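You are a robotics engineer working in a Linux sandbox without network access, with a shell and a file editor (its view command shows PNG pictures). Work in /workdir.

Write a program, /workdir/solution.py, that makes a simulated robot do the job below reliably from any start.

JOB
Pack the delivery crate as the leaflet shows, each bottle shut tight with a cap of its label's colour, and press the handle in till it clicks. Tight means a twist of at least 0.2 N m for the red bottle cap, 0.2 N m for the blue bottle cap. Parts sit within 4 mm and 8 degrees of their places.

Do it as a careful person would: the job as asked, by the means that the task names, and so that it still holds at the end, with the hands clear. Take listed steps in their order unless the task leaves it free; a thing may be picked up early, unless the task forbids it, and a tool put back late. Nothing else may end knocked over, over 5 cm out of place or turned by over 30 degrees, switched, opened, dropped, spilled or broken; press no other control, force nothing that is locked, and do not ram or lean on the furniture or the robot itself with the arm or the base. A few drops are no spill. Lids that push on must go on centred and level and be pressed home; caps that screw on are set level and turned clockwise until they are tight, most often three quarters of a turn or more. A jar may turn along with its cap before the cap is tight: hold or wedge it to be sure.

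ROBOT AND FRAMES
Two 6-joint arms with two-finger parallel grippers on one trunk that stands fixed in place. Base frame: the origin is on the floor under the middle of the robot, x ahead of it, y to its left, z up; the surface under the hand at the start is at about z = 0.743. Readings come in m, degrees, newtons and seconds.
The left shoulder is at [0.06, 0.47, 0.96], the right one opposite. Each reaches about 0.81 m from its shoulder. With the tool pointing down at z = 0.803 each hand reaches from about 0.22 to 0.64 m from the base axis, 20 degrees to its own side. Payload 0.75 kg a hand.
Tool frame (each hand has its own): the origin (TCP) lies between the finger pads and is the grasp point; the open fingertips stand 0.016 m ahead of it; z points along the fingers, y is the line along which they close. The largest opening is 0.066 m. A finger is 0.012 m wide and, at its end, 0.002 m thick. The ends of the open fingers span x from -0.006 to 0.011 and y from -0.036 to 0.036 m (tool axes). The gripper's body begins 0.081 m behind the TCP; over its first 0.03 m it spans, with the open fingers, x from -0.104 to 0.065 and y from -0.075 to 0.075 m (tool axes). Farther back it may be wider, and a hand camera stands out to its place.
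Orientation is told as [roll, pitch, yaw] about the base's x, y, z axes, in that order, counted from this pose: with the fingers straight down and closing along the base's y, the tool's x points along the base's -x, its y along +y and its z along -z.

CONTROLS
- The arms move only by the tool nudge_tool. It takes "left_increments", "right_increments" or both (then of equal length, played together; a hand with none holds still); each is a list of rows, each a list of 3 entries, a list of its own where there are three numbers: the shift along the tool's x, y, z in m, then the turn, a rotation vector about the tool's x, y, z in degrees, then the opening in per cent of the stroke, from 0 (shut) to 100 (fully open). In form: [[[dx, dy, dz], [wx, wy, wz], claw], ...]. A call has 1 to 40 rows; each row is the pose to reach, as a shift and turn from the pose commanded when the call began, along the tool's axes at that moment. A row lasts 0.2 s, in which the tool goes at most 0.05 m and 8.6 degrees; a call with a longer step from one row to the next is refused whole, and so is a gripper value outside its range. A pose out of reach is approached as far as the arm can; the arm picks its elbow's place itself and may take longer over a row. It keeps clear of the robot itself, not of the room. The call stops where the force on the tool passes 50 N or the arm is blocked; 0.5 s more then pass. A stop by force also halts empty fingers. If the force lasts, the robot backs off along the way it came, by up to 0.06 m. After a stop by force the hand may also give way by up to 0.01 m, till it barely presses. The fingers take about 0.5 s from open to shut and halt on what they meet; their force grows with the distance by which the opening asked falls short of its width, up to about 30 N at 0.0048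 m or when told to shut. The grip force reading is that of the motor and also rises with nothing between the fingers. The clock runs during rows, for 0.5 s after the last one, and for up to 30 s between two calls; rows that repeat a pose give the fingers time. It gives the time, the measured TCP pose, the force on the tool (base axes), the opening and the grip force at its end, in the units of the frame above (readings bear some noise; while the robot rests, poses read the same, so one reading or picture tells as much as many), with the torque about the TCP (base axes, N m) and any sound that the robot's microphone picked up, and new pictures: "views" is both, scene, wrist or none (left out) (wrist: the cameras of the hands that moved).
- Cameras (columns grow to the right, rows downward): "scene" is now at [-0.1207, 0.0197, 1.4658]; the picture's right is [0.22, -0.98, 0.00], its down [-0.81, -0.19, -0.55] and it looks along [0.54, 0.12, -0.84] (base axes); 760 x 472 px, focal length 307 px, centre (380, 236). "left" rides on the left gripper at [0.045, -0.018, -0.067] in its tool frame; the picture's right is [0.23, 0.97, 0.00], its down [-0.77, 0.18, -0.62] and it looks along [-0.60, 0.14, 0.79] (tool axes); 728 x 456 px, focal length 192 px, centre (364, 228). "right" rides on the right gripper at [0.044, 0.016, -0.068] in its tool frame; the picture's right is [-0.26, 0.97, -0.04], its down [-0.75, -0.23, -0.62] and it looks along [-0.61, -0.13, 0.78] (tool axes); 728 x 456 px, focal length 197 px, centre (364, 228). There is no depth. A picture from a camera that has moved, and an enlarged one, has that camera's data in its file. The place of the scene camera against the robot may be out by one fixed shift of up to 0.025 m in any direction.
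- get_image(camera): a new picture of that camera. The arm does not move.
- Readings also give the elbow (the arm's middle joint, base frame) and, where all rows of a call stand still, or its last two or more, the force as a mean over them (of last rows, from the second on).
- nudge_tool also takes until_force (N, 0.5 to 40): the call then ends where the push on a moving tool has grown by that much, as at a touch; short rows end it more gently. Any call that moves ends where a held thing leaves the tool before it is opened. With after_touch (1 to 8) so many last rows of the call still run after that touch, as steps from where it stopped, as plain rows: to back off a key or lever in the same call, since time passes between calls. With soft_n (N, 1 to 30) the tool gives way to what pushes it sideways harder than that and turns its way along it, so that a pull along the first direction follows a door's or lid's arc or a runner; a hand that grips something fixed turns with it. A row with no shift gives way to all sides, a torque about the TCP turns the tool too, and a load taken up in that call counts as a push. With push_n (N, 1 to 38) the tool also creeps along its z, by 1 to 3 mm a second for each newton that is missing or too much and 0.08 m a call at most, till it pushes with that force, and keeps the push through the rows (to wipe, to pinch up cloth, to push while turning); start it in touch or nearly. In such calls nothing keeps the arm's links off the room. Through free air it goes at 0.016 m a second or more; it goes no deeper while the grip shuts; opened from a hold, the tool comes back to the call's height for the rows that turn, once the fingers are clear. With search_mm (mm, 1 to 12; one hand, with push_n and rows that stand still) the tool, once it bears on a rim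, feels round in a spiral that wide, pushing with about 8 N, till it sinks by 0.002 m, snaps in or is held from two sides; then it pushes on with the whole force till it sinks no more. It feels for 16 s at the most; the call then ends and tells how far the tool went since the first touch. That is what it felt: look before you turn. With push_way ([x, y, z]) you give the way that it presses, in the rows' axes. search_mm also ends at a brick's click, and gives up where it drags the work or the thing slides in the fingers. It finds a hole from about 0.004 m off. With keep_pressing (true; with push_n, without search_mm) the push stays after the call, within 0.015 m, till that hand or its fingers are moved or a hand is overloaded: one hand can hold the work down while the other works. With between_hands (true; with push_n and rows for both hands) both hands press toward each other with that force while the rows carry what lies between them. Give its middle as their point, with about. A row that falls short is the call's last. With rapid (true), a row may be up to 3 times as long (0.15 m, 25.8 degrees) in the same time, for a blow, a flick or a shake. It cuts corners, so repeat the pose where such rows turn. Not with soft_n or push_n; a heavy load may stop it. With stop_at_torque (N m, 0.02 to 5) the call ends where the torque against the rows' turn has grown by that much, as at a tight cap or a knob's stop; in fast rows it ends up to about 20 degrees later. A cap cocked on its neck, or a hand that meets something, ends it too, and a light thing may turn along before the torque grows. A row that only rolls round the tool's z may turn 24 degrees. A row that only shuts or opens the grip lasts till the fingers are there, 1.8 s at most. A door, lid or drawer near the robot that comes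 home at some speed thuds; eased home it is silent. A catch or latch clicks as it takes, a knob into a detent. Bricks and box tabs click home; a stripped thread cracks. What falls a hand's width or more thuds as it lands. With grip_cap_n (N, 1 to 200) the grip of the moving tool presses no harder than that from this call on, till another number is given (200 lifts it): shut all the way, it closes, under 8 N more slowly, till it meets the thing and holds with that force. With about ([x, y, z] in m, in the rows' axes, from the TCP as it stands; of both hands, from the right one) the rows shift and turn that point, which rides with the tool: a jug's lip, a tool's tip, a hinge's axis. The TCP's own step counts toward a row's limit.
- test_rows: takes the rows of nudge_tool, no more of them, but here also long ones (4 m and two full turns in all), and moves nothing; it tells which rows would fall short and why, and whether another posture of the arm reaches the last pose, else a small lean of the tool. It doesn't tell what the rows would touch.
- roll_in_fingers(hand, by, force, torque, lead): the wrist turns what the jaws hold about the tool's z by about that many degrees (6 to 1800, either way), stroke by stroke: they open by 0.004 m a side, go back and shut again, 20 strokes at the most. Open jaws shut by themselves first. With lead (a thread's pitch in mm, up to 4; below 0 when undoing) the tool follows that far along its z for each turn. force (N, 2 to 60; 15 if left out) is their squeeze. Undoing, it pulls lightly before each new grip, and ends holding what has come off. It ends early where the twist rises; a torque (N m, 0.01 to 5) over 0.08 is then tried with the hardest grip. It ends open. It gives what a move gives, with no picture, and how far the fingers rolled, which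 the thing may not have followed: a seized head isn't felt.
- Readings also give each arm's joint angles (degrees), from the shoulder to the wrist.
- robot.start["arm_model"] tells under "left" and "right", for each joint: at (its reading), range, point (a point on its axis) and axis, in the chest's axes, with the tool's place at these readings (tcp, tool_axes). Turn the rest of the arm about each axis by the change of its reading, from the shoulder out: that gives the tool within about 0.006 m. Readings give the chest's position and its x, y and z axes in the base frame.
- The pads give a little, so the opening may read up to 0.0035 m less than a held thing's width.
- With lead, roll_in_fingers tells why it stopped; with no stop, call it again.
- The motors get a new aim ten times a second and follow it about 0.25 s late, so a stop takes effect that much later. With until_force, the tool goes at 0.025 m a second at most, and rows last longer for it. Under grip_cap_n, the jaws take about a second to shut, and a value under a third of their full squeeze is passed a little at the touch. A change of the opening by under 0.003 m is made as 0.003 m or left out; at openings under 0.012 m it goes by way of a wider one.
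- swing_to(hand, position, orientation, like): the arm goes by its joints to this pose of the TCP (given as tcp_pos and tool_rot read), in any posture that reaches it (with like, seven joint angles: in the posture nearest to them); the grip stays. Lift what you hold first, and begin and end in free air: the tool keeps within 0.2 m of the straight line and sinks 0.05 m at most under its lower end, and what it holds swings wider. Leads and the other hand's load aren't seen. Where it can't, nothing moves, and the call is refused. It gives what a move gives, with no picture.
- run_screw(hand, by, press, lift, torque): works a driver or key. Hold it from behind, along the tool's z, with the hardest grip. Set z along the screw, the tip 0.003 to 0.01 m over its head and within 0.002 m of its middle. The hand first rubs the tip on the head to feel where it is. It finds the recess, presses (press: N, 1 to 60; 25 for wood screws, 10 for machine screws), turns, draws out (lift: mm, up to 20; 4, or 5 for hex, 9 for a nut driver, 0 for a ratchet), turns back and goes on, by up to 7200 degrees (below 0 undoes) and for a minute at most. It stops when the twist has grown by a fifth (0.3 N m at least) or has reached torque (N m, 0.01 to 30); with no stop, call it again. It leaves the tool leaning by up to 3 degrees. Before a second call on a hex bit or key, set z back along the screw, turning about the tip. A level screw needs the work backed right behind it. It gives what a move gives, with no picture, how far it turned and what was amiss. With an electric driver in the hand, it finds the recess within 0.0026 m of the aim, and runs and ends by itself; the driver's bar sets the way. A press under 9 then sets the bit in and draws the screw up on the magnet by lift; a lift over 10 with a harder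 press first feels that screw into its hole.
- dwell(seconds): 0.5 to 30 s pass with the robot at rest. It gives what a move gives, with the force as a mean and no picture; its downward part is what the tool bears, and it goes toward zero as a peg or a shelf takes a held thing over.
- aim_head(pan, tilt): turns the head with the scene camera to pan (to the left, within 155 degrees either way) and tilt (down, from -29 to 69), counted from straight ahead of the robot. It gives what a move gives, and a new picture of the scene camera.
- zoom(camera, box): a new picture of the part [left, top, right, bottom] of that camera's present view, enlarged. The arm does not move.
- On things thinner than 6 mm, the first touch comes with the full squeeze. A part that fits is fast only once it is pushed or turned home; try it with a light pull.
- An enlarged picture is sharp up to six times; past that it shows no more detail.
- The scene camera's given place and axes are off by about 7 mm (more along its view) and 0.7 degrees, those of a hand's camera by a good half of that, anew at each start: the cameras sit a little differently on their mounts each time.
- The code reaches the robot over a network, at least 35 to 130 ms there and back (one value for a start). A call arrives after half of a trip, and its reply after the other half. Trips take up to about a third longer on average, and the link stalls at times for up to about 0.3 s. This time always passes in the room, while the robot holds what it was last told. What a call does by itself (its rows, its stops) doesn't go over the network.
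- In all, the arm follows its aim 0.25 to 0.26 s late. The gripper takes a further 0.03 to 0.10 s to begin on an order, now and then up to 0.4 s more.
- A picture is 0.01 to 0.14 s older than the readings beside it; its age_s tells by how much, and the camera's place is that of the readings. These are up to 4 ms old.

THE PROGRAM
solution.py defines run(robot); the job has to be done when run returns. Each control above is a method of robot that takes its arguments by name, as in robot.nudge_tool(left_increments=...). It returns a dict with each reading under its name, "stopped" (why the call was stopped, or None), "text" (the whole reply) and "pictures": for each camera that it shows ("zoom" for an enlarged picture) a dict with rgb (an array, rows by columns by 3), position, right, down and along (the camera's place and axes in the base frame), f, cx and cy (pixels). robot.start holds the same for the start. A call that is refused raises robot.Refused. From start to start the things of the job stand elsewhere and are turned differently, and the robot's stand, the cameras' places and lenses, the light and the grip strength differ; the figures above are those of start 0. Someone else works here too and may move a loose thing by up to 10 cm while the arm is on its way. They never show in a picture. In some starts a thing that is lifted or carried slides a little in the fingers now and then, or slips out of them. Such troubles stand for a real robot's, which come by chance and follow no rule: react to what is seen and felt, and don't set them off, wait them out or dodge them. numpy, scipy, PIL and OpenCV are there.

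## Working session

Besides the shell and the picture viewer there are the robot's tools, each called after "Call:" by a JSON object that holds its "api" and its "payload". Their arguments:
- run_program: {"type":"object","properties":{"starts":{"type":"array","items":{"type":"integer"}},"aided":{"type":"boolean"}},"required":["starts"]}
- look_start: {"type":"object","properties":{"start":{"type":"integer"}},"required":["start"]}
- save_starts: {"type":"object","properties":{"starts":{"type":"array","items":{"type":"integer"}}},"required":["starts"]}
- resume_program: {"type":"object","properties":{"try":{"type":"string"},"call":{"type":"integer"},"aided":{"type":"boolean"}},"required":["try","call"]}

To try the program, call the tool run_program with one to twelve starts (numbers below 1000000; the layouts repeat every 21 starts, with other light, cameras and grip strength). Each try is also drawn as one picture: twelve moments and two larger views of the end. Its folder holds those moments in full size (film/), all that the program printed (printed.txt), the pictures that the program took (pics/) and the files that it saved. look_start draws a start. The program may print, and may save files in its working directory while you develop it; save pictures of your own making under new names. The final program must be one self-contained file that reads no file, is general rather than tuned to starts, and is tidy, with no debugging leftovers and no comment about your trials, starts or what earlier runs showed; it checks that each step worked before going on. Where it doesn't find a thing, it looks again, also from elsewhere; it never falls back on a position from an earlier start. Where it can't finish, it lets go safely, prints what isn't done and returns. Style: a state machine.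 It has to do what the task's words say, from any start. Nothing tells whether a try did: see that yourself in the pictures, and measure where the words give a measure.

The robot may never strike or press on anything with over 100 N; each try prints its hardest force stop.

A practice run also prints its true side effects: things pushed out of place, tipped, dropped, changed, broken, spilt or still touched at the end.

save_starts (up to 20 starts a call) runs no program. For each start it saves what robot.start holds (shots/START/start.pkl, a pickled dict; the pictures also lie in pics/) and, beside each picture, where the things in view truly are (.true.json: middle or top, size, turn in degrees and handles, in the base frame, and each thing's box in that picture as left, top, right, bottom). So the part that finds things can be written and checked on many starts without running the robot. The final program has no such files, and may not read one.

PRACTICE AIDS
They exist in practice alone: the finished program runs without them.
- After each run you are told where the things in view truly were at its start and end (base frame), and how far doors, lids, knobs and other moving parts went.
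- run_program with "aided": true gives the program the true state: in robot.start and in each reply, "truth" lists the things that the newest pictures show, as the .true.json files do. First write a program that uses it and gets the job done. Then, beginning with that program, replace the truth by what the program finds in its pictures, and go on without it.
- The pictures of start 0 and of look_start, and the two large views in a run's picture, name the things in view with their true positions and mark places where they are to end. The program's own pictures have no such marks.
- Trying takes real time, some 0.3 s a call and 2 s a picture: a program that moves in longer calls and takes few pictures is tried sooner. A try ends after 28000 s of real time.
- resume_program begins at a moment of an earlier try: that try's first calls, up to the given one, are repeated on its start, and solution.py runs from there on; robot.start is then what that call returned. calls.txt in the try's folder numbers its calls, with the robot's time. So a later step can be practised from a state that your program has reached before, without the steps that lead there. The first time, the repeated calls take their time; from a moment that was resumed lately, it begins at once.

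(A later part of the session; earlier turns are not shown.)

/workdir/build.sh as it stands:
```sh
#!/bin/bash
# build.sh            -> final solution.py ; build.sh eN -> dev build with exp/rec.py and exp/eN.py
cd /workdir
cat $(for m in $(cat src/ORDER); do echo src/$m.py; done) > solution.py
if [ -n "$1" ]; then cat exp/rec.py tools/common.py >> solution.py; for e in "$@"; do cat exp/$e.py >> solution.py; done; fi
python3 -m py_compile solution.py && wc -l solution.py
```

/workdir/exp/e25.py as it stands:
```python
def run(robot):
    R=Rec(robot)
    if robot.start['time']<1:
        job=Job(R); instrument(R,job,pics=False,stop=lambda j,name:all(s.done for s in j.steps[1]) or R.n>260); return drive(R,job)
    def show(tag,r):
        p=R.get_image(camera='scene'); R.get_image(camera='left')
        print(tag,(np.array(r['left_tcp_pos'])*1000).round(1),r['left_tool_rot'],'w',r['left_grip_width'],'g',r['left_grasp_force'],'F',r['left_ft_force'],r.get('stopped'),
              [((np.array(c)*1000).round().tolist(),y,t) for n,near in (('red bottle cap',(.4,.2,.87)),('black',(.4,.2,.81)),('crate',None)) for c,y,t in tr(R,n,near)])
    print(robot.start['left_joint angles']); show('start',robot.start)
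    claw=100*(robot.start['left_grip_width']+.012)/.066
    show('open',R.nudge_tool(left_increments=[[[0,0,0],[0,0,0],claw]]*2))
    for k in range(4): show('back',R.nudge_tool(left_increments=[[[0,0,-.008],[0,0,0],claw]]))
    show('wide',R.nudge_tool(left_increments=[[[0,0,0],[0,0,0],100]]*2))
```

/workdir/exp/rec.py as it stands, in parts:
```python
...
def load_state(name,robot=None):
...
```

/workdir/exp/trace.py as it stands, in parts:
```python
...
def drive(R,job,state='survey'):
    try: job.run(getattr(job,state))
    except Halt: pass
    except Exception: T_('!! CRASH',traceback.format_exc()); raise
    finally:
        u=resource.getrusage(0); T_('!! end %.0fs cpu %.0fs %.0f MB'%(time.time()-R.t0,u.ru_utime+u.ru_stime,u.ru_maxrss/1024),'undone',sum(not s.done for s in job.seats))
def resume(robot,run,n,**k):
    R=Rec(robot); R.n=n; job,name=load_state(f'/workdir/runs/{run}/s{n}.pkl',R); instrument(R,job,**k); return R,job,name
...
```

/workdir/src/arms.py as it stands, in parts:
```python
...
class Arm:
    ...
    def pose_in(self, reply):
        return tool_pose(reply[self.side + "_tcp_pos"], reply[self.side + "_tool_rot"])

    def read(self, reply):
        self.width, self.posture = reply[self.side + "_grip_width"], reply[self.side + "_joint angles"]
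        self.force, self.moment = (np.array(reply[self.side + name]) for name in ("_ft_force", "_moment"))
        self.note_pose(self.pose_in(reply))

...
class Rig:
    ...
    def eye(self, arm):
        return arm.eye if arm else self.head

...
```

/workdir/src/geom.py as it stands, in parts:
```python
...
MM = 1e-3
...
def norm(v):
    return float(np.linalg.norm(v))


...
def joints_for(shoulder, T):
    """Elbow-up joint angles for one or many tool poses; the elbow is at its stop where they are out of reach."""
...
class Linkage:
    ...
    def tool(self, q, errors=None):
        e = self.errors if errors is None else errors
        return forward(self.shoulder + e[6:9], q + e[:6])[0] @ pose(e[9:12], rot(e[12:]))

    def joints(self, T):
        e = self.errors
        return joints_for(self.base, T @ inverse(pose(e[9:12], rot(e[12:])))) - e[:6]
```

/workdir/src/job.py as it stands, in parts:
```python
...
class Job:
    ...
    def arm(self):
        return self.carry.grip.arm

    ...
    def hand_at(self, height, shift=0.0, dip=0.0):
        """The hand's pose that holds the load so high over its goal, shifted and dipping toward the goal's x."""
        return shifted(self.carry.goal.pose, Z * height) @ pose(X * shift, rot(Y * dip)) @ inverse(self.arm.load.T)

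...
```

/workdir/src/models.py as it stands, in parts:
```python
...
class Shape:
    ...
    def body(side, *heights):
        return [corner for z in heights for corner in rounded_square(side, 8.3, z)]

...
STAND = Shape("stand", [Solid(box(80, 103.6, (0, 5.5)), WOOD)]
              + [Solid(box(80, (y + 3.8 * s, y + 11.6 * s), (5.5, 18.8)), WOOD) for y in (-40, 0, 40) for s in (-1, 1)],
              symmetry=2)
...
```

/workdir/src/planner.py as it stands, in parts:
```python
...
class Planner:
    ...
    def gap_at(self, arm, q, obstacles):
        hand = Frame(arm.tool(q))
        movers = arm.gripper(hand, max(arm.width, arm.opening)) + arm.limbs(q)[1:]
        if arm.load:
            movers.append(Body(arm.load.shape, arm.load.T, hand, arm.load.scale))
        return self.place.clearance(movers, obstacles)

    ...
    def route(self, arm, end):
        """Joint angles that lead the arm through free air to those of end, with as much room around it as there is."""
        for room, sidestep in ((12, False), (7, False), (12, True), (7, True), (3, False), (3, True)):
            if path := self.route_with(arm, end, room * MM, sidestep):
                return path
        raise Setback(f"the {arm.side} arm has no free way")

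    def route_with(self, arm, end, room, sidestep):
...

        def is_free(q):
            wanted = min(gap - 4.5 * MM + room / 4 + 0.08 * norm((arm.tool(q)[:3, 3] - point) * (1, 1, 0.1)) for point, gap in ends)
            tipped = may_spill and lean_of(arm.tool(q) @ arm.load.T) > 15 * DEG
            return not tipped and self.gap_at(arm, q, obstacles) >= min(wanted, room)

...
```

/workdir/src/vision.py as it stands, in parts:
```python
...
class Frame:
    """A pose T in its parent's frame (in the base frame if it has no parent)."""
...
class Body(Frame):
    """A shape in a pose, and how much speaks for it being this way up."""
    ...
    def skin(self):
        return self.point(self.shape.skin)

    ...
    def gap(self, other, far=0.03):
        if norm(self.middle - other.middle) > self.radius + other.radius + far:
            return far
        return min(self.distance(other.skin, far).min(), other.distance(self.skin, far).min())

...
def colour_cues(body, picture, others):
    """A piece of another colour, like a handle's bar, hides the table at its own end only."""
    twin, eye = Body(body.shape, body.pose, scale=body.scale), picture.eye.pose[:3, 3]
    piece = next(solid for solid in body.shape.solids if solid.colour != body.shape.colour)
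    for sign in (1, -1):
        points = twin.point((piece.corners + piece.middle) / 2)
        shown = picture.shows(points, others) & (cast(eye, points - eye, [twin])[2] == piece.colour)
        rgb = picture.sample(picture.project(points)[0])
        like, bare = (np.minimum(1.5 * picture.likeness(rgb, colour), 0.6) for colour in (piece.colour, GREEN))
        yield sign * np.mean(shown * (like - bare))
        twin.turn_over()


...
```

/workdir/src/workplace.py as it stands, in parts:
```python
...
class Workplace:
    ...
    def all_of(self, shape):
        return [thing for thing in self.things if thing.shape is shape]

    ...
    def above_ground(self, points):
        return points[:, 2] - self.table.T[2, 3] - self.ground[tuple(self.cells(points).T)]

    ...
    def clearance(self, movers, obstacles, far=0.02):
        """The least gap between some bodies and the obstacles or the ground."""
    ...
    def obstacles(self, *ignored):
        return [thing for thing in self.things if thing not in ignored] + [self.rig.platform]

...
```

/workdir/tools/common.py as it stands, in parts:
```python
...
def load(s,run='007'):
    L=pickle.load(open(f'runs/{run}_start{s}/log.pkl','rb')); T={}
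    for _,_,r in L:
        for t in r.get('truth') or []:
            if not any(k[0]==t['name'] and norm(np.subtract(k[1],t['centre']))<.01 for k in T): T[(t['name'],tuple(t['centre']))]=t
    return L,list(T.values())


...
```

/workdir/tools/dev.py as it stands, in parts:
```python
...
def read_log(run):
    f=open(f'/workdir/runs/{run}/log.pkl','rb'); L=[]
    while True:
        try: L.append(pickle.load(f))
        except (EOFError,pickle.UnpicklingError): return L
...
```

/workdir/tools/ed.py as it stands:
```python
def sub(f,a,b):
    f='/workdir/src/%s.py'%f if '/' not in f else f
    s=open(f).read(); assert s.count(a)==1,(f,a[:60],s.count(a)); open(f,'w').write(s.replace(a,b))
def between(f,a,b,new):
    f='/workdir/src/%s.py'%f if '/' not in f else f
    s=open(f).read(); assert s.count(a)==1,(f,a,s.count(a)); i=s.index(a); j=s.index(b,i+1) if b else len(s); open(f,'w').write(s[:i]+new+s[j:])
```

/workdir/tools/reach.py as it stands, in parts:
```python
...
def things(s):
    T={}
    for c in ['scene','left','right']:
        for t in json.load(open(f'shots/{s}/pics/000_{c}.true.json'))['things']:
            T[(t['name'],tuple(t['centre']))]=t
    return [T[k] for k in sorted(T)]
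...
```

View /workdir/tmp/t2.png

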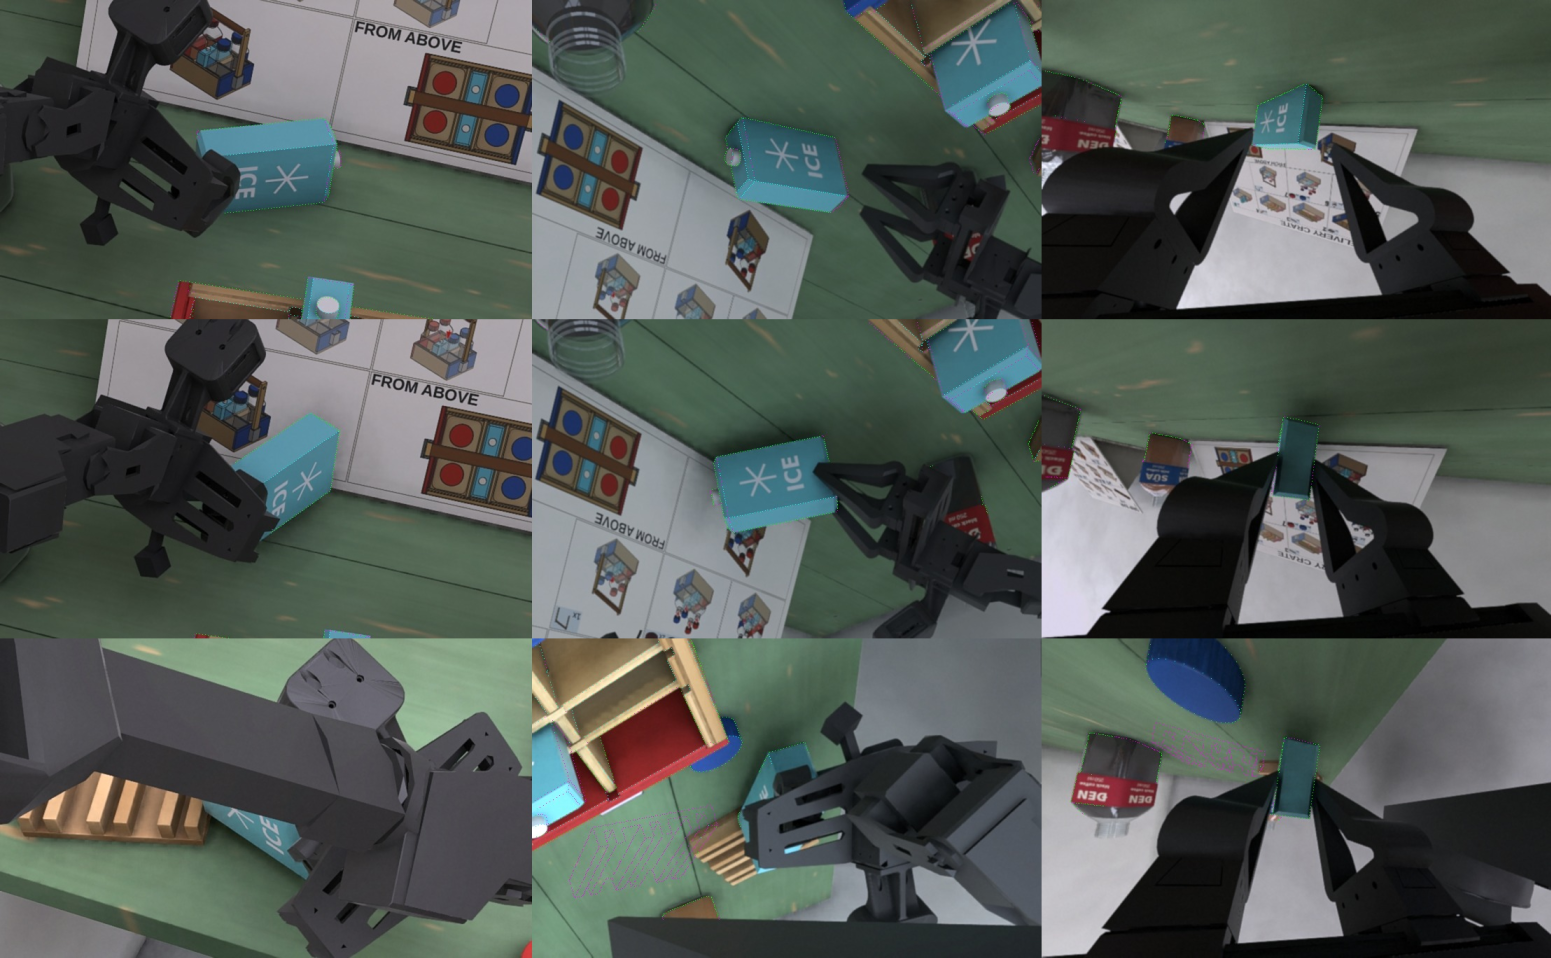

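```bash
cd /workdir && export OMP_NUM_THREADS=1 && grep -n "next(" src/*.py | cut -c1-170; cat > tmp/t132.py <<'E'
exec(open('/workdir/tools/dev.py').read())
j,n=load_state('/workdir/runs/075_start9469/s345.pkl'); a=j.arm; w=j.place; S=w.all_of(STAND)[0]
print('start gap %.0f'%(j.planner.gap_at(a,a.q,w.obstacles(a.load))/MM),'ground %.0f'%(w.above_ground(a.load.skin).min()/MM))
a.trim=np.eye(4); P=j.planner.route(a,a.joints(j.hand_at(j.hover)))
B=[Body(a.load.shape,a.load.T,Frame(a.tool(q)),a.load.scale) for q in P]
print('low',[round((b.skin[:,2].min()-w.table.T[2,3])/MM) for b in B]); print('least gap to stand %.0f'%(min(b.gap(S,.1) for b in B)/MM))
E
python3 tmp/t132.py; PYTHONPATH=tools python3 - <<'E'
from ed import sub
sub('planner','''        def is_free(q):
            wanted = min(gap - 4.5 * MM + room / 4 + 0.08 * norm((arm.tool(q)[:3, 3] - point) * (1, 1, 0.1)) for point, gap in ends)
''','''        def widened(gap, away):
            """The room to keep so far away from an end with that gap. What seems to overlap there has to come clear soon."""
            return max(gap, min(0, gap + 0.5 * norm(away[:2]))) - 4.5 * MM + room / 4 + 0.08 * norm(away * (1, 1, 0.1))

        def is_free(q):
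            wanted = min(widened(gap, arm.tool(q)[:3, 3] - point) for point, gap in ends)
''')
sub('vision','''    piece = next(solid for solid in body.shape.solids if solid.colour != body.shape.colour)
''','''    piece = max(body.shape.solids, key=lambda solid: solid.colour != body.shape.colour)
''')
E
python3 tmp/t132.py
cat > exp/e20.py <<'E'
CASES=[('075_start9469',363)]
def run(robot):
    def miss(c):
        j,_=load_state('/workdir/runs/%s/s%d.pkl'%c); return sum(abs(a.q-joints_for(a.shoulder,a.pose_in(robot.start))).max() for a in j.rig.arms)
    R,job,name=resume(robot,*min(CASES,key=miss),pics=False,stop=lambda j,n:n=='plan' and sum(s.done for s in j.seats)>done)
    done=sum(s.done for s in job.seats); drive(R,job,name)
E
./build.sh trace e20; tail -3 runs/075_start9469/calls.txt; head -2 runs/075_start9469/calls.txt
```

```text
src/job.py:139:        seats = next(filter(None, ([seat for seat in step if not seat.done] for step in self.steps)), None)
src/planner.py:178:        return next(plays, 0.012)
src/vision.py:587:    piece = next(solid for solid in body.shape.solids if solid.colour != body.shape.colour)
start gap -237 ground -237
low [18, 17, 17, 17, 17, 17, 17, 17, 17, 17, 17, 17, 17, 17, 17, 16, 16, 16, 16, 16, 16, 16, 16, 16]
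least gap to stand -4
start gap -237 ground -237
low [1, -16, -31, -45, -57, -68, -77, -84, -90, -93, -95, -95, -94, -91, -86, -79, -70, -60, -47, -33, -18, -2, 16, 16]
least gap to stand -3
2668 solution.py
372 537.5 s zoom
373 537.6 s get_image
374 537.7 s get_image
1 0.8 s swing_to
2 4.6 s nudge_tool
```

```bash
cd /workdir && export OMP_NUM_THREADS=1 && cp tmp/planner_skew.py src/planner.py && PYTHONPATH=tools python3 - <<'E'
from ed import sub
sub('workplace','''        """The least gap between some bodies and the obstacles or the ground."""
        gaps = [self.above_ground(mover.skin).min() for mover in movers]
''','''        """The least gap between some bodies and the obstacles, the table or the strange things.

        How deep a body is in a strange thing's outline is not known: it counts as a graze."""
        skin = np.vstack([mover.skin for mover in movers])
        gaps = [skin[:, 2].min() - self.table.T[2, 3], max(self.above_ground(skin).min(), -GRAZE)]
''')
sub('workplace','for mover in movers if min(gaps) > 0 else ():','for mover in movers if gaps[0] > -2 * GRAZE else ():')
sub('workplace','LYING_TOLL = 6\n','LYING_TOLL, GRAZE = 6, 3 * MM\n')
E
python3 tmp/t132.py; ./build.sh trace e20
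```

```text
start gap -3 ground -237
low [27, 56, 56, 56, 56, 56, 56, 56, 56, 56, 56, 56, 56, 56, 56, 56, 56, 56, 56, 56, 56, 56, 56, 56, 56, 56, 56, 46, 16, 16]
least gap to stand 16
2667 solution.py
```

Call:
{"api": "resume_program", "payload": {"try": "075_start9469", "call": 363, "aided": true}}

```text
start 9469: the program ran to its end; ended at 636 s after 96 calls; force stops 0; side effects: none; picture: runs/076_start9469/film.png
truly, at the start (base frame, m): long divider middle [0.505, 0.209, 0.773], turned -132.0 degrees; short divider middle [0.473, 0.238, 0.773], turned 48.0 degrees; ice pack middle [0.621, 0.016, 0.792], turned 31.0 degrees; short divider middle [0.442, 0.267, 0.773], turned 48.0 degrees; ice pack middle [0.601, -0.13, 0.792], turned 178.0 degrees; black coffee bottle middle [0.622, 0.194, 0.814], turned -117.0 degrees; black coffee bottle middle [0.514, -0.301, 0.814], turned 50.0 degrees; milk coffee bottle middle [0.656, -0.326, 0.814], turned -49.0 degrees; milk coffee bottle middle [0.693, 0.088, 0.814], turned -83.0 degrees; red bottle cap middle [0.304, -0.052, 0.749], turned 68.0 degrees; red bottle cap middle [0.282, 0.053, 0.749], turned 155.0 degrees; blue bottle cap middle [0.371, 0.142, 0.749], turned -7.0 degrees; blue bottle cap middle [0.235, -0.189, 0.749], turned -3.0 degrees; carrying handle middle [0.36, -0.279, 0.751], turned -104.0 degrees; gold drip filter middle [0.446, -0.479, 0.77], turned -128.0 degrees; red drip filter middle [0.32, -0.44, 0.77], turned -103.0 degrees
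truly, at the end (base frame, m): long divider middle [0.413, -0.052, 0.778], turned 83.0 degrees; short divider middle [0.41, -0.07, 0.778], turned -6.0 degrees; ice pack middle [0.38, -0.047, 0.802], turned 84.0 degrees; short divider middle [0.415, -0.033, 0.778], turned 173.0 degrees; ice pack middle [0.447, -0.055, 0.802], turned -96.0 degrees; black coffee bottle middle [0.622, 0.194, 0.814], turned -117.0 degrees; black coffee bottle middle [0.514, -0.301, 0.814], turned 50.0 degrees; milk coffee bottle middle [0.656, -0.326, 0.814], turned -49.0 degrees; milk coffee bottle middle [0.497, 0.44, 0.814], turned 77.0 degrees; red bottle cap middle [0.304, -0.052, 0.749], turned 68.0 degrees; red bottle cap middle [0.282, 0.053, 0.749], turned 155.0 degrees; blue bottle cap middle [0.364, 0.134, 0.749], turned 3.0 degrees; blue bottle cap middle [0.235, -0.189, 0.749], turned -3.0 degrees; carrying handle middle [0.36, -0.279, 0.751], turned -104.0 degrees; delivery crate middle [0.412, -0.052, 0.775], turned -97.0 degrees; red drip filter middle [0.32, -0.44, 0.77], turned -103.0 degrees
```

```bash
cd /workdir && export OMP_NUM_THREADS=1 && grep -v 'move off' runs/076_start9469/trace.txt | cut -c1-120 | head -50
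(python3 tools/mc.py 0 21 1 > tmp/x1.txt 2>&1 &  python3 tools/mc.py 21 42 12 > tmp/x2.txt 2>&1; wait; cat tmp/x1.txt tmp/x2.txt | cut -c1-250)
```

```text
363 SEARCH
374 !! found S [391.0 328.0 751.0] lean 0 
374 PLAN
377 APPROACH left IP cost 5.5 open 63 tilt 40 50 table
383 fit 0.92 ok 
383 GRASP
385 shut 26.9
390 fit 0.85 ok IP[0.9 0.8 0.1 0.6 0.2 0.1] 
390 BRING
392 SET_DOWN
396 fit 0.90 ok IP[64.6 -4.3 13.5 -2.9 -46.7 -0.6] off [64.4 -5.1 30.0 -2.7 -45.8 -1.2]
398 RELEASE
405 fit 0.94 ok off [1.6 1.1 0 0 0 0.4]
405 PLAN
408 APPROACH left IP cost 1.1 open 51 tilt 20 20 (0, -30.8, 10)
415 fit 0.88 ok 
415 GRASP
417 shut 26.9
422 fit 0.92 ok IP[0.2 1.0 0.1 1.0 0.6 0.2] 
422 BRING
424 ENTER
428 fit 0.85 ok IP[1.3 -0.1 -0.9 -0.6 -0.9 -0.2] off [-3.6 1.9 66.5 0.3 -0.2 -0.3]
435 fit 0.88 ok IP[-0.9 -0.7 -1.4 -0.5 0.9 -0.1] off [-0.8 1.3 44.1 -0.3 1.1 -0.1]
435 SINK
444 fit 0.81 ok IP[-0.2 -0.9 0.6 -0.4 0.2 -0.6] off [0.2 -1.8 3.3 -0.2 0.2 -0.8]
445 SINK
452 fit 0.83 ok off [-0.4 -0.3 0.3 -0.3 0.2 -0.5]
452 RELEASE
455 move err [0.1 1.9 -3.6 0.5 0.2 0] F [2 -5 -1] w 52.9
459 fit 0.84 ok off [0.3 0.8 0.1 0 0 -0.3]
459 !! end 117s cpu 26s 423 MB undone 9
Still running in the background as job /tmp/bash_jobs.1000/f311bf6d8f91 (pid 15822).
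```

```bash
cd /workdir && cat tmp/x1.txt tmp/x2.txt | cut -c1-250
```

```text
done 21 614s
done 21 671s
```

```bash
cd /workdir && sed -e "s/^DROPS=.*/DROPS={3:[('IP',1,.6)],14:[('IP',1,.4),('IP',4,.6)],13:[('IP',1,.6),('IP',3,.7)],8:[('IP',1,.6)],19:[('IP',1,.35),('IP',4,.4)],7:[('IP',1,.7)]}/" exp/e23.py > exp/e25.py && ./build.sh trace e25; rm -rf runs/*/pics
```

```text
2677 solution.py
```

Call:
{"api": "run_program", "payload": {"starts": [3,14,13,8,19,7], "aided": true}}

```text
start 3: the program ran to its end; ended at 461 s after 389 calls; force stops 0; side effects: none; picture: runs/077_start3/film.png
truly, at the start (base frame, m): long divider middle [0.355, 0.293, 0.77], turned 79.0 degrees; short divider middle [0.316, 0.301, 0.77], turned 79.0 degrees; ice pack middle [0.47, 0.313, 0.787], turned -149.0 degrees; short divider middle [0.278, 0.309, 0.77], turned -101.0 degrees; ice pack middle [0.527, 0.448, 0.787], turned 4.0 degrees; black coffee bottle middle [0.463, -0.052, 0.808], turned -69.0 degrees; black coffee bottle middle [0.615, -0.177, 0.808], turned 80.0 degrees; milk coffee bottle middle [0.309, 0.004, 0.808], turned -90.0 degrees; milk coffee bottle middle [0.595, 0.062, 0.808], turned 12.0 degrees; red bottle cap middle [0.246, -0.008, 0.748], turned -90.0 degrees; red bottle cap middle [0.252, 0.063, 0.748], turned -83.0 degrees; blue bottle cap middle [0.266, 0.194, 0.748], turned -89.0 degrees; blue bottle cap middle [0.406, 0.389, 0.748], turned -165.0 degrees; carrying handle middle [0.312, -0.161, 0.75], turned -92.0 degrees; slotted stand middle [0.316, 0.301, 0.75], turned -101.0 degrees; delivery crate middle [0.46, 0.152, 0.772], turned -43.0 degrees
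truly, at the end (base frame, m): long divider middle [0.457, 0.154, 0.774], turned 138.0 degrees; short divider middle [0.47, 0.143, 0.774], turned -132.0 degrees; ice pack middle [0.437, 0.131, 0.797], turned -41.0 degrees; short divider middle [0.444, 0.165, 0.774], turned 48.0 degrees; ice pack middle [0.477, 0.178, 0.797], turned -42.0 degrees; black coffee bottle middle [0.463, -0.052, 0.808], turned -69.0 degrees; black coffee bottle middle [0.615, -0.177, 0.808], turned 80.0 degrees; milk coffee bottle middle [0.309, 0.004, 0.808], turned -90.0 degrees; milk coffee bottle middle [0.595, 0.062, 0.808], turned 12.0 degrees; red bottle cap middle [0.246, -0.008, 0.748], turned -90.0 degrees; red bottle cap middle [0.252, 0.063, 0.748], turned -83.0 degrees; blue bottle cap middle [0.266, 0.194, 0.748], turned -89.0 degrees; blue bottle cap middle [0.406, 0.389, 0.748], turned -165.0 degrees; carrying handle middle [0.312, -0.161, 0.75], turned -92.0 degrees; delivery crate middle [0.457, 0.155, 0.772], turned -42.0 degrees; slotted stand middle [0.313, 0.303, 0.75], turned -101.0 degrees
bring: practice drop
bring: the left arm was stopped: stopped in row 5 (left hand): the held thing left the tool; the commanded pose is now the measured one

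start 14: the program ran to its end; ended at 546 s after 440 calls; force stops 0; side effects: none; picture: runs/077_start14/film.png
truly, at the start (base frame, m): long divider middle [0.319, 0.245, 0.77], turned 83.0 degrees; short divider middle [0.28, 0.234, 0.77], turned 84.0 degrees; ice pack middle [0.593, 0.1, 0.786], turned -151.0 degrees; short divider middle [0.243, 0.253, 0.77], turned 83.0 degrees; ice pack middle [0.608, 0.302, 0.786], turned 53.0 degrees; black coffee bottle middle [0.293, -0.002, 0.806], turned -28.0 degrees; black coffee bottle middle [0.55, -0.236, 0.806], turned -89.0 degrees; milk coffee bottle middle [0.536, -0.088, 0.806], turned -119.0 degrees; milk coffee bottle middle [0.389, 0.292, 0.806], turned -22.0 degrees; red bottle cap middle [0.299, 0.119, 0.748], turned 54.0 degrees; red bottle cap middle [0.224, 0.057, 0.748], turned -29.0 degrees; blue bottle cap middle [0.446, -0.084, 0.748], turned -51.0 degrees; blue bottle cap middle [0.558, 0.029, 0.748], turned 144.0 degrees; carrying handle middle [0.374, -0.216, 0.75], turned -92.0 degrees; slotted stand middle [0.281, 0.249, 0.75], turned -97.0 degrees; delivery crate middle [0.426, 0.086, 0.772], turned -86.0 degrees
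truly, at the end (base frame, m): long divider middle [0.424, 0.094, 0.774], turned -83.0 degrees; short divider middle [0.427, 0.078, 0.774], turned 7.0 degrees; ice pack middle [0.454, 0.097, 0.796], turned -83.0 degrees; short divider middle [0.422, 0.111, 0.774], turned -173.0 degrees; ice pack middle [0.396, 0.089, 0.796], turned 97.0 degrees; black coffee bottle middle [0.293, -0.002, 0.806], turned -28.0 degrees; black coffee bottle middle [0.55, -0.236, 0.806], turned -89.0 degrees; milk coffee bottle middle [0.536, -0.088, 0.806], turned -119.0 degrees; milk coffee bottle middle [0.389, 0.292, 0.806], turned -22.0 degrees; red bottle cap middle [0.299, 0.119, 0.748], turned 54.0 degrees; red bottle cap middle [0.224, 0.057, 0.748], turned -29.0 degrees; blue bottle cap middle [0.446, -0.084, 0.748], turned -51.0 degrees; blue bottle cap middle [0.249, 0.108, 0.748], turned 34.0 degrees; carrying handle middle [0.374, -0.216, 0.75], turned -92.0 degrees; delivery crate middle [0.424, 0.094, 0.772], turned -83.0 degrees; slotted stand middle [0.28, 0.25, 0.75], turned -96.0 degrees
bring: practice drop
bring: practice drop
approach: the ice pack is the other way up

start 13: the program ran to its end; ended at 505 s after 366 calls; force stops 0; side effects: none; picture: runs/077_start13/film.png
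truly, at the start (base frame, m): long divider middle [0.374, 0.257, 0.763], turned 66.0 degrees; short divider middle [0.34, 0.272, 0.763], turned 66.0 degrees; ice pack middle [0.471, -0.261, 0.779], turned -177.0 degrees; short divider middle [0.306, 0.288, 0.763], turned 66.0 degrees; ice pack middle [0.451, 0.275, 0.779], turned -159.0 degrees; black coffee bottle middle [0.543, -0.028, 0.798], turned -1.0 degrees; black coffee bottle middle [0.505, 0.142, 0.798], turned 169.0 degrees; milk coffee bottle middle [0.319, 0.448, 0.798], turned -81.0 degrees; milk coffee bottle middle [0.6, -0.118, 0.798], turned 107.0 degrees; red bottle cap middle [0.257, 0.124, 0.742], turned 147.0 degrees; red bottle cap middle [0.292, 0.075, 0.742], turned -81.0 degrees; blue bottle cap middle [0.205, 0.234, 0.742], turned -52.0 degrees; blue bottle cap middle [0.212, -0.028, 0.742], turned -57.0 degrees; carrying handle middle [0.399, -0.131, 0.743], turned -86.0 degrees; slotted stand middle [0.34, 0.272, 0.743], turned -114.0 degrees; delivery crate middle [0.393, 0.085, 0.765], turned -83.0 degrees
truly, at the end (base frame, m): long divider middle [0.394, 0.084, 0.766], turned 97.0 degrees; short divider middle [0.396, 0.068, 0.766], turned -173.0 degrees; ice pack middle [0.421, 0.089, 0.788], turned -83.0 degrees; short divider middle [0.392, 0.1, 0.766], turned -173.0 degrees; ice pack middle [0.365, 0.081, 0.788], turned -86.0 degrees; black coffee bottle middle [0.543, -0.028, 0.798], turned -1.0 degrees; black coffee bottle middle [0.505, 0.142, 0.798], turned 169.0 degrees; milk coffee bottle middle [0.319, 0.448, 0.798], turned -81.0 degrees; milk coffee bottle middle [0.6, -0.118, 0.798], turned 107.0 degrees; red bottle cap middle [0.257, 0.124, 0.742], turned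 147.0 degrees; red bottle cap middle [0.292, 0.075, 0.742], turned -81.0 degrees; blue bottle cap middle [0.212, -0.028, 0.742], turned -57.0 degrees; carrying handle middle [0.399, -0.131, 0.743], turned -86.0 degrees; delivery crate middle [0.393, 0.084, 0.765], turned -83.0 degrees; slotted stand middle [0.337, 0.273, 0.743], turned -114.0 degrees; leaflet middle [0.696, 0.191, 0.858], turned -84.0 degrees
bring: practice drop
bring: practice drop

start 8: the program ran to its end; ended at 499 s after 403 calls; force stops 0; side effects: none; picture: runs/077_start8/film.png
truly, at the start (base frame, m): long divider middle [0.474, 0.322, 0.766], turned -110.0 degrees; short divider middle [0.435, 0.336, 0.766], turned 70.0 degrees; ice pack middle [0.686, 0.198, 0.784], turned -112.0 degrees; short divider middle [0.396, 0.35, 0.766], turned -110.0 degrees; ice pack middle [0.651, 0.297, 0.784], turned 4.0 degrees; black coffee bottle middle [0.655, -0.054, 0.806], turned 112.0 degrees; black coffee bottle middle [0.546, -0.164, 0.806], turned -92.0 degrees; milk coffee bottle middle [0.632, 0.035, 0.806], turned -133.0 degrees; milk coffee bottle middle [0.325, -0.023, 0.806], turned -104.0 degrees; red bottle cap middle [0.63, 0.152, 0.743], turned 143.0 degrees; red bottle cap middle [0.368, 0.163, 0.743], turned -96.0 degrees; blue bottle cap middle [0.283, -0.087, 0.743], turned -35.0 degrees; blue bottle cap middle [0.373, 0.074, 0.743], turned -50.0 degrees; carrying handle middle [0.391, -0.19, 0.744], turned -103.0 degrees; delivery crate middle [0.496, 0.079, 0.768], turned -97.0 degrees; slotted stand middle [0.435, 0.336, 0.744], turned -110.0 degrees
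truly, at the end (base frame, m): long divider middle [0.497, 0.079, 0.77], turned -97.0 degrees; short divider middle [0.495, 0.061, 0.77], turned 173.0 degrees; ice pack middle [0.465, 0.084, 0.794], turned 83.0 degrees; short divider middle [0.5, 0.097, 0.77], turned -8.0 degrees; ice pack middle [0.53, 0.076, 0.794], turned 83.0 degrees; black coffee bottle middle [0.655, -0.054, 0.806], turned 112.0 degrees; black coffee bottle middle [0.546, -0.164, 0.806], turned -92.0 degrees; milk coffee bottle middle [0.632, 0.035, 0.806], turned -133.0 degrees; milk coffee bottle middle [0.325, -0.023, 0.806], turned -104.0 degrees; red bottle cap middle [0.342, 0.265, 0.743], turned 8.0 degrees; red bottle cap middle [0.368, 0.163, 0.743], turned -96.0 degrees; blue bottle cap middle [0.283, -0.087, 0.743], turned -35.0 degrees; blue bottle cap middle [0.373, 0.074, 0.743], turned -50.0 degrees; carrying handle middle [0.391, -0.19, 0.744], turned -103.0 degrees; delivery crate middle [0.497, 0.079, 0.768], turned -97.0 degrees; slotted stand middle [0.431, 0.337, 0.744], turned -110.0 degrees
bring: practice drop

start 19: the program ran to its end; ended at 422 s after 340 calls; force stops 0; side effects: the hand isn't clear of crate ice0; picture: runs/077_start19/film.png
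truly, at the start (base frame, m): long divider middle [0.505, 0.209, 0.773], turned -132.0 degrees; short divider middle [0.473, 0.238, 0.773], turned 48.0 degrees; ice pack middle [0.621, 0.016, 0.792], turned 31.0 degrees; short divider middle [0.442, 0.267, 0.773], turned 48.0 degrees; ice pack middle [0.601, -0.13, 0.792], turned 178.0 degrees; black coffee bottle middle [0.622, 0.194, 0.814], turned -117.0 degrees; black coffee bottle middle [0.514, -0.301, 0.814], turned 50.0 degrees; milk coffee bottle middle [0.656, -0.326, 0.814], turned -49.0 degrees; milk coffee bottle middle [0.693, 0.088, 0.814], turned -83.0 degrees; red bottle cap middle [0.304, -0.052, 0.749], turned 68.0 degrees; red bottle cap middle [0.282, 0.053, 0.749], turned 155.0 degrees; blue bottle cap middle [0.371, 0.142, 0.749], turned -7.0 degrees; blue bottle cap middle [0.235, -0.189, 0.749], turned -3.0 degrees; carrying handle middle [0.36, -0.279, 0.751], turned -104.0 degrees; gold drip filter middle [0.446, -0.479, 0.77], turned -128.0 degrees; red drip filter middle [0.32, -0.44, 0.77], turned -103.0 degrees
truly, at the end (base frame, m): long divider middle [0.437, -0.04, 0.778], turned 84.0 degrees; short divider middle [0.435, -0.058, 0.778], turned 174.0 degrees; ice pack middle [0.404, -0.036, 0.802], turned 85.0 degrees; short divider middle [0.438, -0.021, 0.778], turned 174.0 degrees; ice pack middle [0.47, -0.043, 0.802], turned -95.0 degrees; black coffee bottle middle [0.622, 0.194, 0.814], turned -117.0 degrees; black coffee bottle middle [0.514, -0.301, 0.814], turned 50.0 degrees; milk coffee bottle middle [0.656, -0.326, 0.814], turned -49.0 degrees; milk coffee bottle middle [0.693, 0.088, 0.814], turned -83.0 degrees; red bottle cap middle [0.304, -0.052, 0.749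], turned 68.0 degrees; red bottle cap middle [0.282, 0.053, 0.749], turned 155.0 degrees; blue bottle cap middle [0.371, 0.142, 0.749], turned -7.0 degrees; blue bottle cap middle [0.235, -0.189, 0.749], turned -3.0 degrees; carrying handle middle [0.36, -0.279, 0.751], turned -104.0 degrees; delivery crate middle [0.437, -0.04, 0.775], turned -96.0 degrees; slotted stand middle [0.471, 0.24, 0.751], turned -132.0 degrees
bring: practice drop

start 7: the program ran to its end; ended at 487 s after 373 calls; force stops 0; side effects: none; picture: runs/077_start7/film.png
truly, at the start (base frame, m): long divider middle [0.375, 0.288, 0.772], turned -99.0 degrees; short divider middle [0.351, 0.283, 0.772], turned 79.0 degrees; ice pack middle [0.437, 0.152, 0.788], turned 104.0 degrees; short divider middle [0.313, 0.291, 0.772], turned 79.0 degrees; ice pack middle [0.615, 0.309, 0.788], turned -143.0 degrees; black coffee bottle middle [0.457, 0.308, 0.809], turned 104.0 degrees; black coffee bottle middle [0.575, 0.169, 0.809], turned 83.0 degrees; milk coffee bottle middle [0.641, -0.048, 0.809], turned 21.0 degrees; milk coffee bottle middle [0.659, -0.216, 0.809], turned 43.0 degrees; red bottle cap middle [0.294, 0.01, 0.75], turned -155.0 degrees; red bottle cap middle [0.26, -0.192, 0.75], turned 136.0 degrees; blue bottle cap middle [0.304, -0.081, 0.75], turned -134.0 degrees; blue bottle cap middle [0.355, 0.036, 0.75], turned 76.0 degrees; carrying handle middle [0.452, -0.262, 0.751], turned -86.0 degrees; delivery crate middle [0.475, -0.01, 0.774], turned -108.0 degrees; slotted stand middle [0.351, 0.283, 0.751], turned -101.0 degrees
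truly, at the end (base frame, m): long divider middle [0.533, 0.045, 0.776], turned 162.0 degrees; short divider middle [0.517, 0.051, 0.776], turned 72.0 degrees; ice pack middle [0.525, 0.017, 0.798], turned 162.0 degrees; short divider middle [0.549, 0.04, 0.776], turned 72.0 degrees; ice pack middle [0.544, 0.074, 0.798], turned 162.0 degrees; black coffee bottle middle [0.457, 0.308, 0.809], turned 104.0 degrees; black coffee bottle middle [0.575, 0.169, 0.809], turned 83.0 degrees; milk coffee bottle middle [0.641, -0.048, 0.809], turned 21.0 degrees; milk coffee bottle middle [0.659, -0.216, 0.809], turned 43.0 degrees; red bottle cap middle [0.294, 0.01, 0.75], turned -155.0 degrees; red bottle cap middle [0.26, -0.192, 0.75], turned 136.0 degrees; blue bottle cap middle [0.304, -0.081, 0.75], turned -134.0 degrees; blue bottle cap middle [0.355, 0.036, 0.75], turned 76.0 degrees; carrying handle middle [0.452, -0.262, 0.751], turned -86.0 degrees; delivery crate middle [0.533, 0.046, 0.774], turned -18.0 degrees; leaflet middle [0.809, -0.018, 0.869], turned -91.0 degrees
bring: practice drop
set_down: the ice pack cannot be put there as it lies in the fingers
```

```bash
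cd /workdir; grep -n 'APPROACH\|!!\|C\[' runs/077_start7/trace.txt | cut -d: -f2- | cut -c1-150 | head -50; for s in 3 14 13 8 19; do echo == $s; grep 'APPROACH.* IP\|!!' runs/077_start$s/trace.txt | cut -c1-90; done
```

```text
56 APPROACH left LD cost 4.0 open 14 tilt 20 20 (0, 0, 10)
92 fit 0.87 ok C[0 0.9 0] off [-0.1 0.3 0.2 0.6 -0.1 -0.2]
102 APPROACH left SD cost 1.7 open 30 tilt 20 20 (-17, 0, 10)
147 APPROACH left SD cost 1.8 open 42 tilt 20 20 (17, 0, 10)
192 APPROACH left IP cost 1.5 open 49 tilt 30 30 (0, 30.8, 10)
207 !! thud 
208 !! SETBACK practice drop
224 !! found IP [511.0 -28.0 822.0] lean 127 
227 APPROACH left IP cost 8.3 open 61 tilt 57 70 table
247 !! SETBACK the ice pack cannot be put there as it lies in the fingers
260 !! shifted C [56.5 52.0 0]
260 !! shifted LD [56.1 52.6 0]
260 !! shifted SD [77.5 61.8 0]
260 !! shifted SD [35.5 41.7 0]
267 !! found IP [328.0 136.0 786.0] lean 162 
270 APPROACH left IP cost 2.3 open 66 tilt 30 30 (0, -30.8, 10)
314 APPROACH left IP cost 7.3 open 66 tilt 18 46 air
328 APPROACH right IP cost 0 open 49 tilt 84 50 (0, 30.8, 10)
373 !! end 627s cpu 144s 526 MB undone 9
== 3
202 APPROACH left IP cost 0.4 open 49 tilt 0 0 (0, 30.8, 10)
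218 !! SETBACK practice drop
234 !! found IP [537.0 342.0 754.0] lean 90 
237 APPROACH left IP cost 0.4 open 49 tilt 0 0 (0, 30.8, 10)
282 APPROACH left IP cost 6.8 open 66 tilt 30 60 table
313 APPROACH left IP cost 0.6 open 49 tilt 0 0 (0, -30.8, 10)
328 !! stopped in row 5 (left hand): the held thing left the tool; the commanded pose is n
328 !! SETBACK the left arm was stopped: stopped in row 5 (left hand): the held thing left
345 !! found IP [338.0 93.0 789.0] lean 0 
348 APPROACH left IP cost 0.7 open 49 tilt 20 20 (0, -30.8, 10)
389 !! end 626s cpu 164s 311 MB undone 9
== 14
220 APPROACH left IP cost 0.6 open 49 tilt 10 10 (0, 30.8, 10)
236 !! SETBACK practice drop
246 !! shifted IP [-6.2 -5.9 0]
253 !! found IP [611.0 145.0 752.0] lean 90 
256 APPROACH left IP cost 1.2 open 49 tilt 30 30 (0, 30.8, 10)
300 APPROACH left IP cost 8.3 open 66 tilt 20 47 air
314 APPROACH right IP cost 0 open 49 tilt 59 40 (0, -30.8, 10)
333 !! SETBACK practice drop
349 !! found IP [406.0 41.0 816.0] lean 90 
352 APPROACH left IP cost 8.4 open 60 tilt 30 61 table
358 !! SETBACK the ice pack is the other way up
366 APPROACH right IP cost 6.5 open 66 tilt 40 50 table
397 APPROACH left IP cost 1.1 open 49 tilt 20 20 (0, -30.8, 10)
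440 !! end 660s cpu 152s 371 MB undone 9
== 13
191 APPROACH left IP cost 0.4 open 48 tilt 0 0 (0, 30.8, 10)
207 !! SETBACK practice drop
223 !! found IP [516.0 221.0 748.0] lean 90 
226 APPROACH right IP cost 2.5 open 48 tilt 40 40 (0, 30.8, 10)
270 APPROACH left IP cost 6.5 open 66 tilt 40 51 table
288 !! thud 
289 !! SETBACK practice drop
305 !! found IP [541.0 279.0 747.0] lean 90 
308 APPROACH left IP cost 7.9 open 66 tilt 20 47 air
322 APPROACH right IP cost 0 open 48 tilt 61 30 (0, -30.8, 10)
366 !! end 662s cpu 175s 368 MB undone 9
== 8
247 APPROACH left IP cost 1.5 open 51 tilt 30 30 (0, 30.8, 10)
263 !! SETBACK practice drop
280 !! found IP [655.0 214.0 746.0] lean 90 
284 APPROACH left IP cost 1.9 open 51 tilt 30 30 (0, 30.8, 10)
329 APPROACH left IP cost 9.1 open 66 tilt 40 51 table
362 APPROACH left IP cost 0.5 open 51 tilt 10 10 (0, -30.8, 10)
403 !! end 662s cpu 159s 318 MB undone 9
== 19
215 APPROACH right IP cost 2.3 open 66 tilt 30 30 (0, 30.8, 10)
232 !! thud 
233 !! SETBACK practice drop
249 !! found IP [590.0 -98.0 793.0] lean 0 
253 APPROACH right IP cost 2.2 open 66 tilt 30 30 (0, 30.8, 10)
297 APPROACH left IP cost 3.2 open 64 tilt 40 40 (0, -30.8, 10)
340 !! end 518s cpu 110s 311 MB undone 9
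```

```bash
cd /workdir && export OMP_NUM_THREADS=1 && awk '$1>=224 && $1<=270' runs/077_start7/trace.txt | cut -c1-150; ls runs/077_start7/s2[2-6]*.pkl | xargs -n1 basename | tr '\n' ' '; sed -n 227,256p runs/077_start7/calls.txt | grep nudge | tr '\n' ';'; cat tools/pic.py | head -20
```

```text
224 !! found IP [511.0 -28.0 822.0] lean 127 
224 PLAN
227 APPROACH left IP cost 8.3 open 61 tilt 57 70 table
234 fit 0.84 ERR [-6 2 -4] IP[-1.0 0.3 0.2 0.3 0.5 -0.1] 
234 GRASP
236 shut 36.6
237 move err [-3.1 4.5 -14.0 1.1 0.9 0.2] F [2 -4 -8] w 36.6
241 fit 0.86 ERR [-6 2 -6] IP[12.5 -0.1 1.4 0.1 -9.8 0.3] 
241 BRING
243 move off [-1.7 0.1 15.6 0 0 0] F [-2 3 0] w 24.7
243 SET_DOWN
247 fit 0.70 ERR [60 56 6] IP[26.6 1.9 10.5 0.9 -24.7 3.6] off [26.2 3.4 26.6 1.1 -24.9 3.7]
247 !! SETBACK the ice pack cannot be put there as it lies in the fingers
247 RECOVER
248 shut 24.7
249 move off [26.0 2.7 19.3 1.0 -25.2 3.7] F [-1 4 2] w 24.5
250 move off [26.1 2.9 11.9 1.0 -25.1 3.7] F [-2 4 1] w 24.5
255 PLAN
260 !! shifted C [56.5 52.0 0]
260 !! shifted LD [56.1 52.6 0]
260 !! shifted SD [77.5 61.8 0]
260 !! shifted SD [35.5 41.7 0]
260 SEARCH
267 !! found IP [328.0 136.0 786.0] lean 162 
267 PLAN
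270 APPROACH left IP cost 2.3 open 66 tilt 30 30 (0, -30.8, 10)
s224.pkl s227.pkl s234.pkl s241.pkl s243.pkl s247.pkl s255.pkl s260.pkl s267.pkl 229 307.8 s nudge_tool;230 311.6 s nudge_tool;235 315.9 s nudge_tool;236 321.7 s nudge_tool;237 322.9 s nudge_tool;242 331.4 s nudge_tool;243 336.8 s nudge_tool;248 340.2 s nudge_tool;249 341.2 s nudge_tool;250 342.2 s nudge_tool;251 343.4 s nudge_tool;252 344.4 s nudge_tool;253 349.8 s nudge_tool;254 354.8 s nudge_tool;255 355.9 s nudge_tool;# pic.py out run call... : full pictures of these calls side by side (unaided runs); call:l,t,r,b crops
import sys,glob,cv2,numpy as np,os
out,run=sys.argv[1:3]; d=f'/workdir/runs/{run}'
fs=sorted(glob.glob(d+'/pics/*.png'),key=lambda f:int(os.path.basename(f).split('_')[0])); fs=[f for f in fs if not os.path.basename(f).startswith('000_')]
pc=[l.split()[0] for l in open(d+'/calls.txt') if l.split()[3] in('zoom','get_image','aim_head')]; m=dict(zip(pc[::-1],fs[::-1])); ims=[]
for a in sys.argv[3:]:
    n,_,box=a.partition(':'); im=cv2.imread(m[n]); print(n,m[n])
    if box: l,t,r,b=map(int,box.split(',')); im=im[t:b,l:r]
    s=440/im.shape[0]; im=cv2.resize(im,None,fx=s,fy=s,interpolation=cv2.INTER_CUBIC); im=cv2.copyMakeBorder(im,0,0,0,max(0,700-im.shape[1]),0)[:,:700]
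    im=(255*(im/255.)**.7).astype(np.uint8); cv2.putText(im,n,(3,16),0,0.6,(0,255,255),1); ims.append(im)
if len(ims)%2: ims.append(ims[0]*0)
cv2.imwrite(out,np.vstack([np.hstack(ims[i:i+2]) for i in range(0,len(ims),2)]))
```

```bash
cd /workdir && python3 tools/pic.py tmp/t3.png 077_start7 232 233 239 240; cat > tmp/t133.py <<'E'
exec(open('/workdir/tools/dev.py').read())
j,n=load_state('/workdir/runs/077_start7/s241.pkl'); a=j.arm; w=j.place
print('gaps',[(o.shape.name,round(a.load.gap(o)/MM,1)) for o in w.obstacles(a.load) if a.load.gap(o)<.015],'ground %.0f'%(w.above_ground(a.load.skin).min()/MM))
a.trim=np.eye(4); P=j.planner.route(a,a.joints(j.hand_at(j.hover)))
B=[Body(a.load.shape,a.load.T,Frame(a.tool(q)),a.load.scale) for q in [a.q]+P]
for b in B[:14]: print((b.middle/MM).round(),'low',round((b.skin[:,2].min()-w.table.T[2,3])/MM),'gap %.0f'%(w.clearance([b],w.obstacles(a.load))/MM))
L=read_log('077_start7')
for i in (234,236,237,241,242,243):
    r=L[i][2]; print(i,[(t['name'][:5],t['centre'],t['yaw'],t.get('tilt')) for t in r.get('truth') or [] if 'crate' in t['name'] or 'ice' in t['name'] and t['centre'][1]<.25])
E
python3 tmp/t133.py
```

```text
232 /workdir/runs/077_start7/pics/261_zoom.png
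233 /workdir/runs/077_start7/pics/262_zoom.png
239 /workdir/runs/077_start7/pics/268_zoom.png
240 /workdir/runs/077_start7/pics/269_zoom.png
gaps [('crate', np.float64(11.5)), ('long divider', np.float64(-0.9)), ('short divider', np.float64(0.6)), ('short divider', np.float64(1.7))] ground 48
[505. -22. 834.] low 47 gap -1
[505. -22. 867.] low 80 gap 20
[505. -22. 901.] low 113 gap 20
[505. -22. 934.] low 147 gap 20
[505. -22. 934.] low 147 gap 20
[505. -17. 932.] low 144 gap 20
[505. -10. 928.] low 140 gap 20
[504.  -2. 925.] low 137 gap 20
[502.   6. 921.] low 133 gap 20
[500.  14. 918.] low 130 gap 20
[498.  22. 915.] low 127 gap 20
[495.  29. 912.] low 125 gap 20
[491.  37. 909.] low 123 gap 20
[487.  45. 906.] low 121 gap 20
234 [('ice p', [0.437, 0.152, 0.788], 104.0, 0), ('ice p', [0.515, -0.022, 0.825], -108.0, 53), ('deliv', [0.475, -0.01, 0.774], -108.0, 0)]
236 [('ice p', [0.437, 0.152, 0.788], 104.0, 0), ('ice p', [0.515, -0.023, 0.825], -108.0, 53), ('deliv', [0.476, -0.01, 0.774], -108.0, 0)]
237 [('ice p', [0.437, 0.152, 0.788], 104.0, 0), ('ice p', [0.508, -0.017, 0.839], -108.0, 45), ('deliv', [0.476, -0.006, 0.782], -108.0, 8)]
241 [('ice p', [0.437, 0.152, 0.788], 104.0, 0), ('ice p', [0.508, -0.017, 0.839], -108.0, 45), ('deliv', [0.476, -0.006, 0.782], -108.0, 8)]
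242 [('ice p', [0.437, 0.153, 0.788], 102.0, 0), ('ice p', [0.423, 0.108, 0.891], 13.0, 77), ('deliv', [0.533, 0.046, 0.774], -18.0, 0)]
243 [('ice p', [0.437, 0.153, 0.788], 102.0, 0), ('ice p', [0.329, 0.146, 0.805], 154.0, 155), ('deliv', [0.533, 0.046, 0.774], -18.0, 0)]
```

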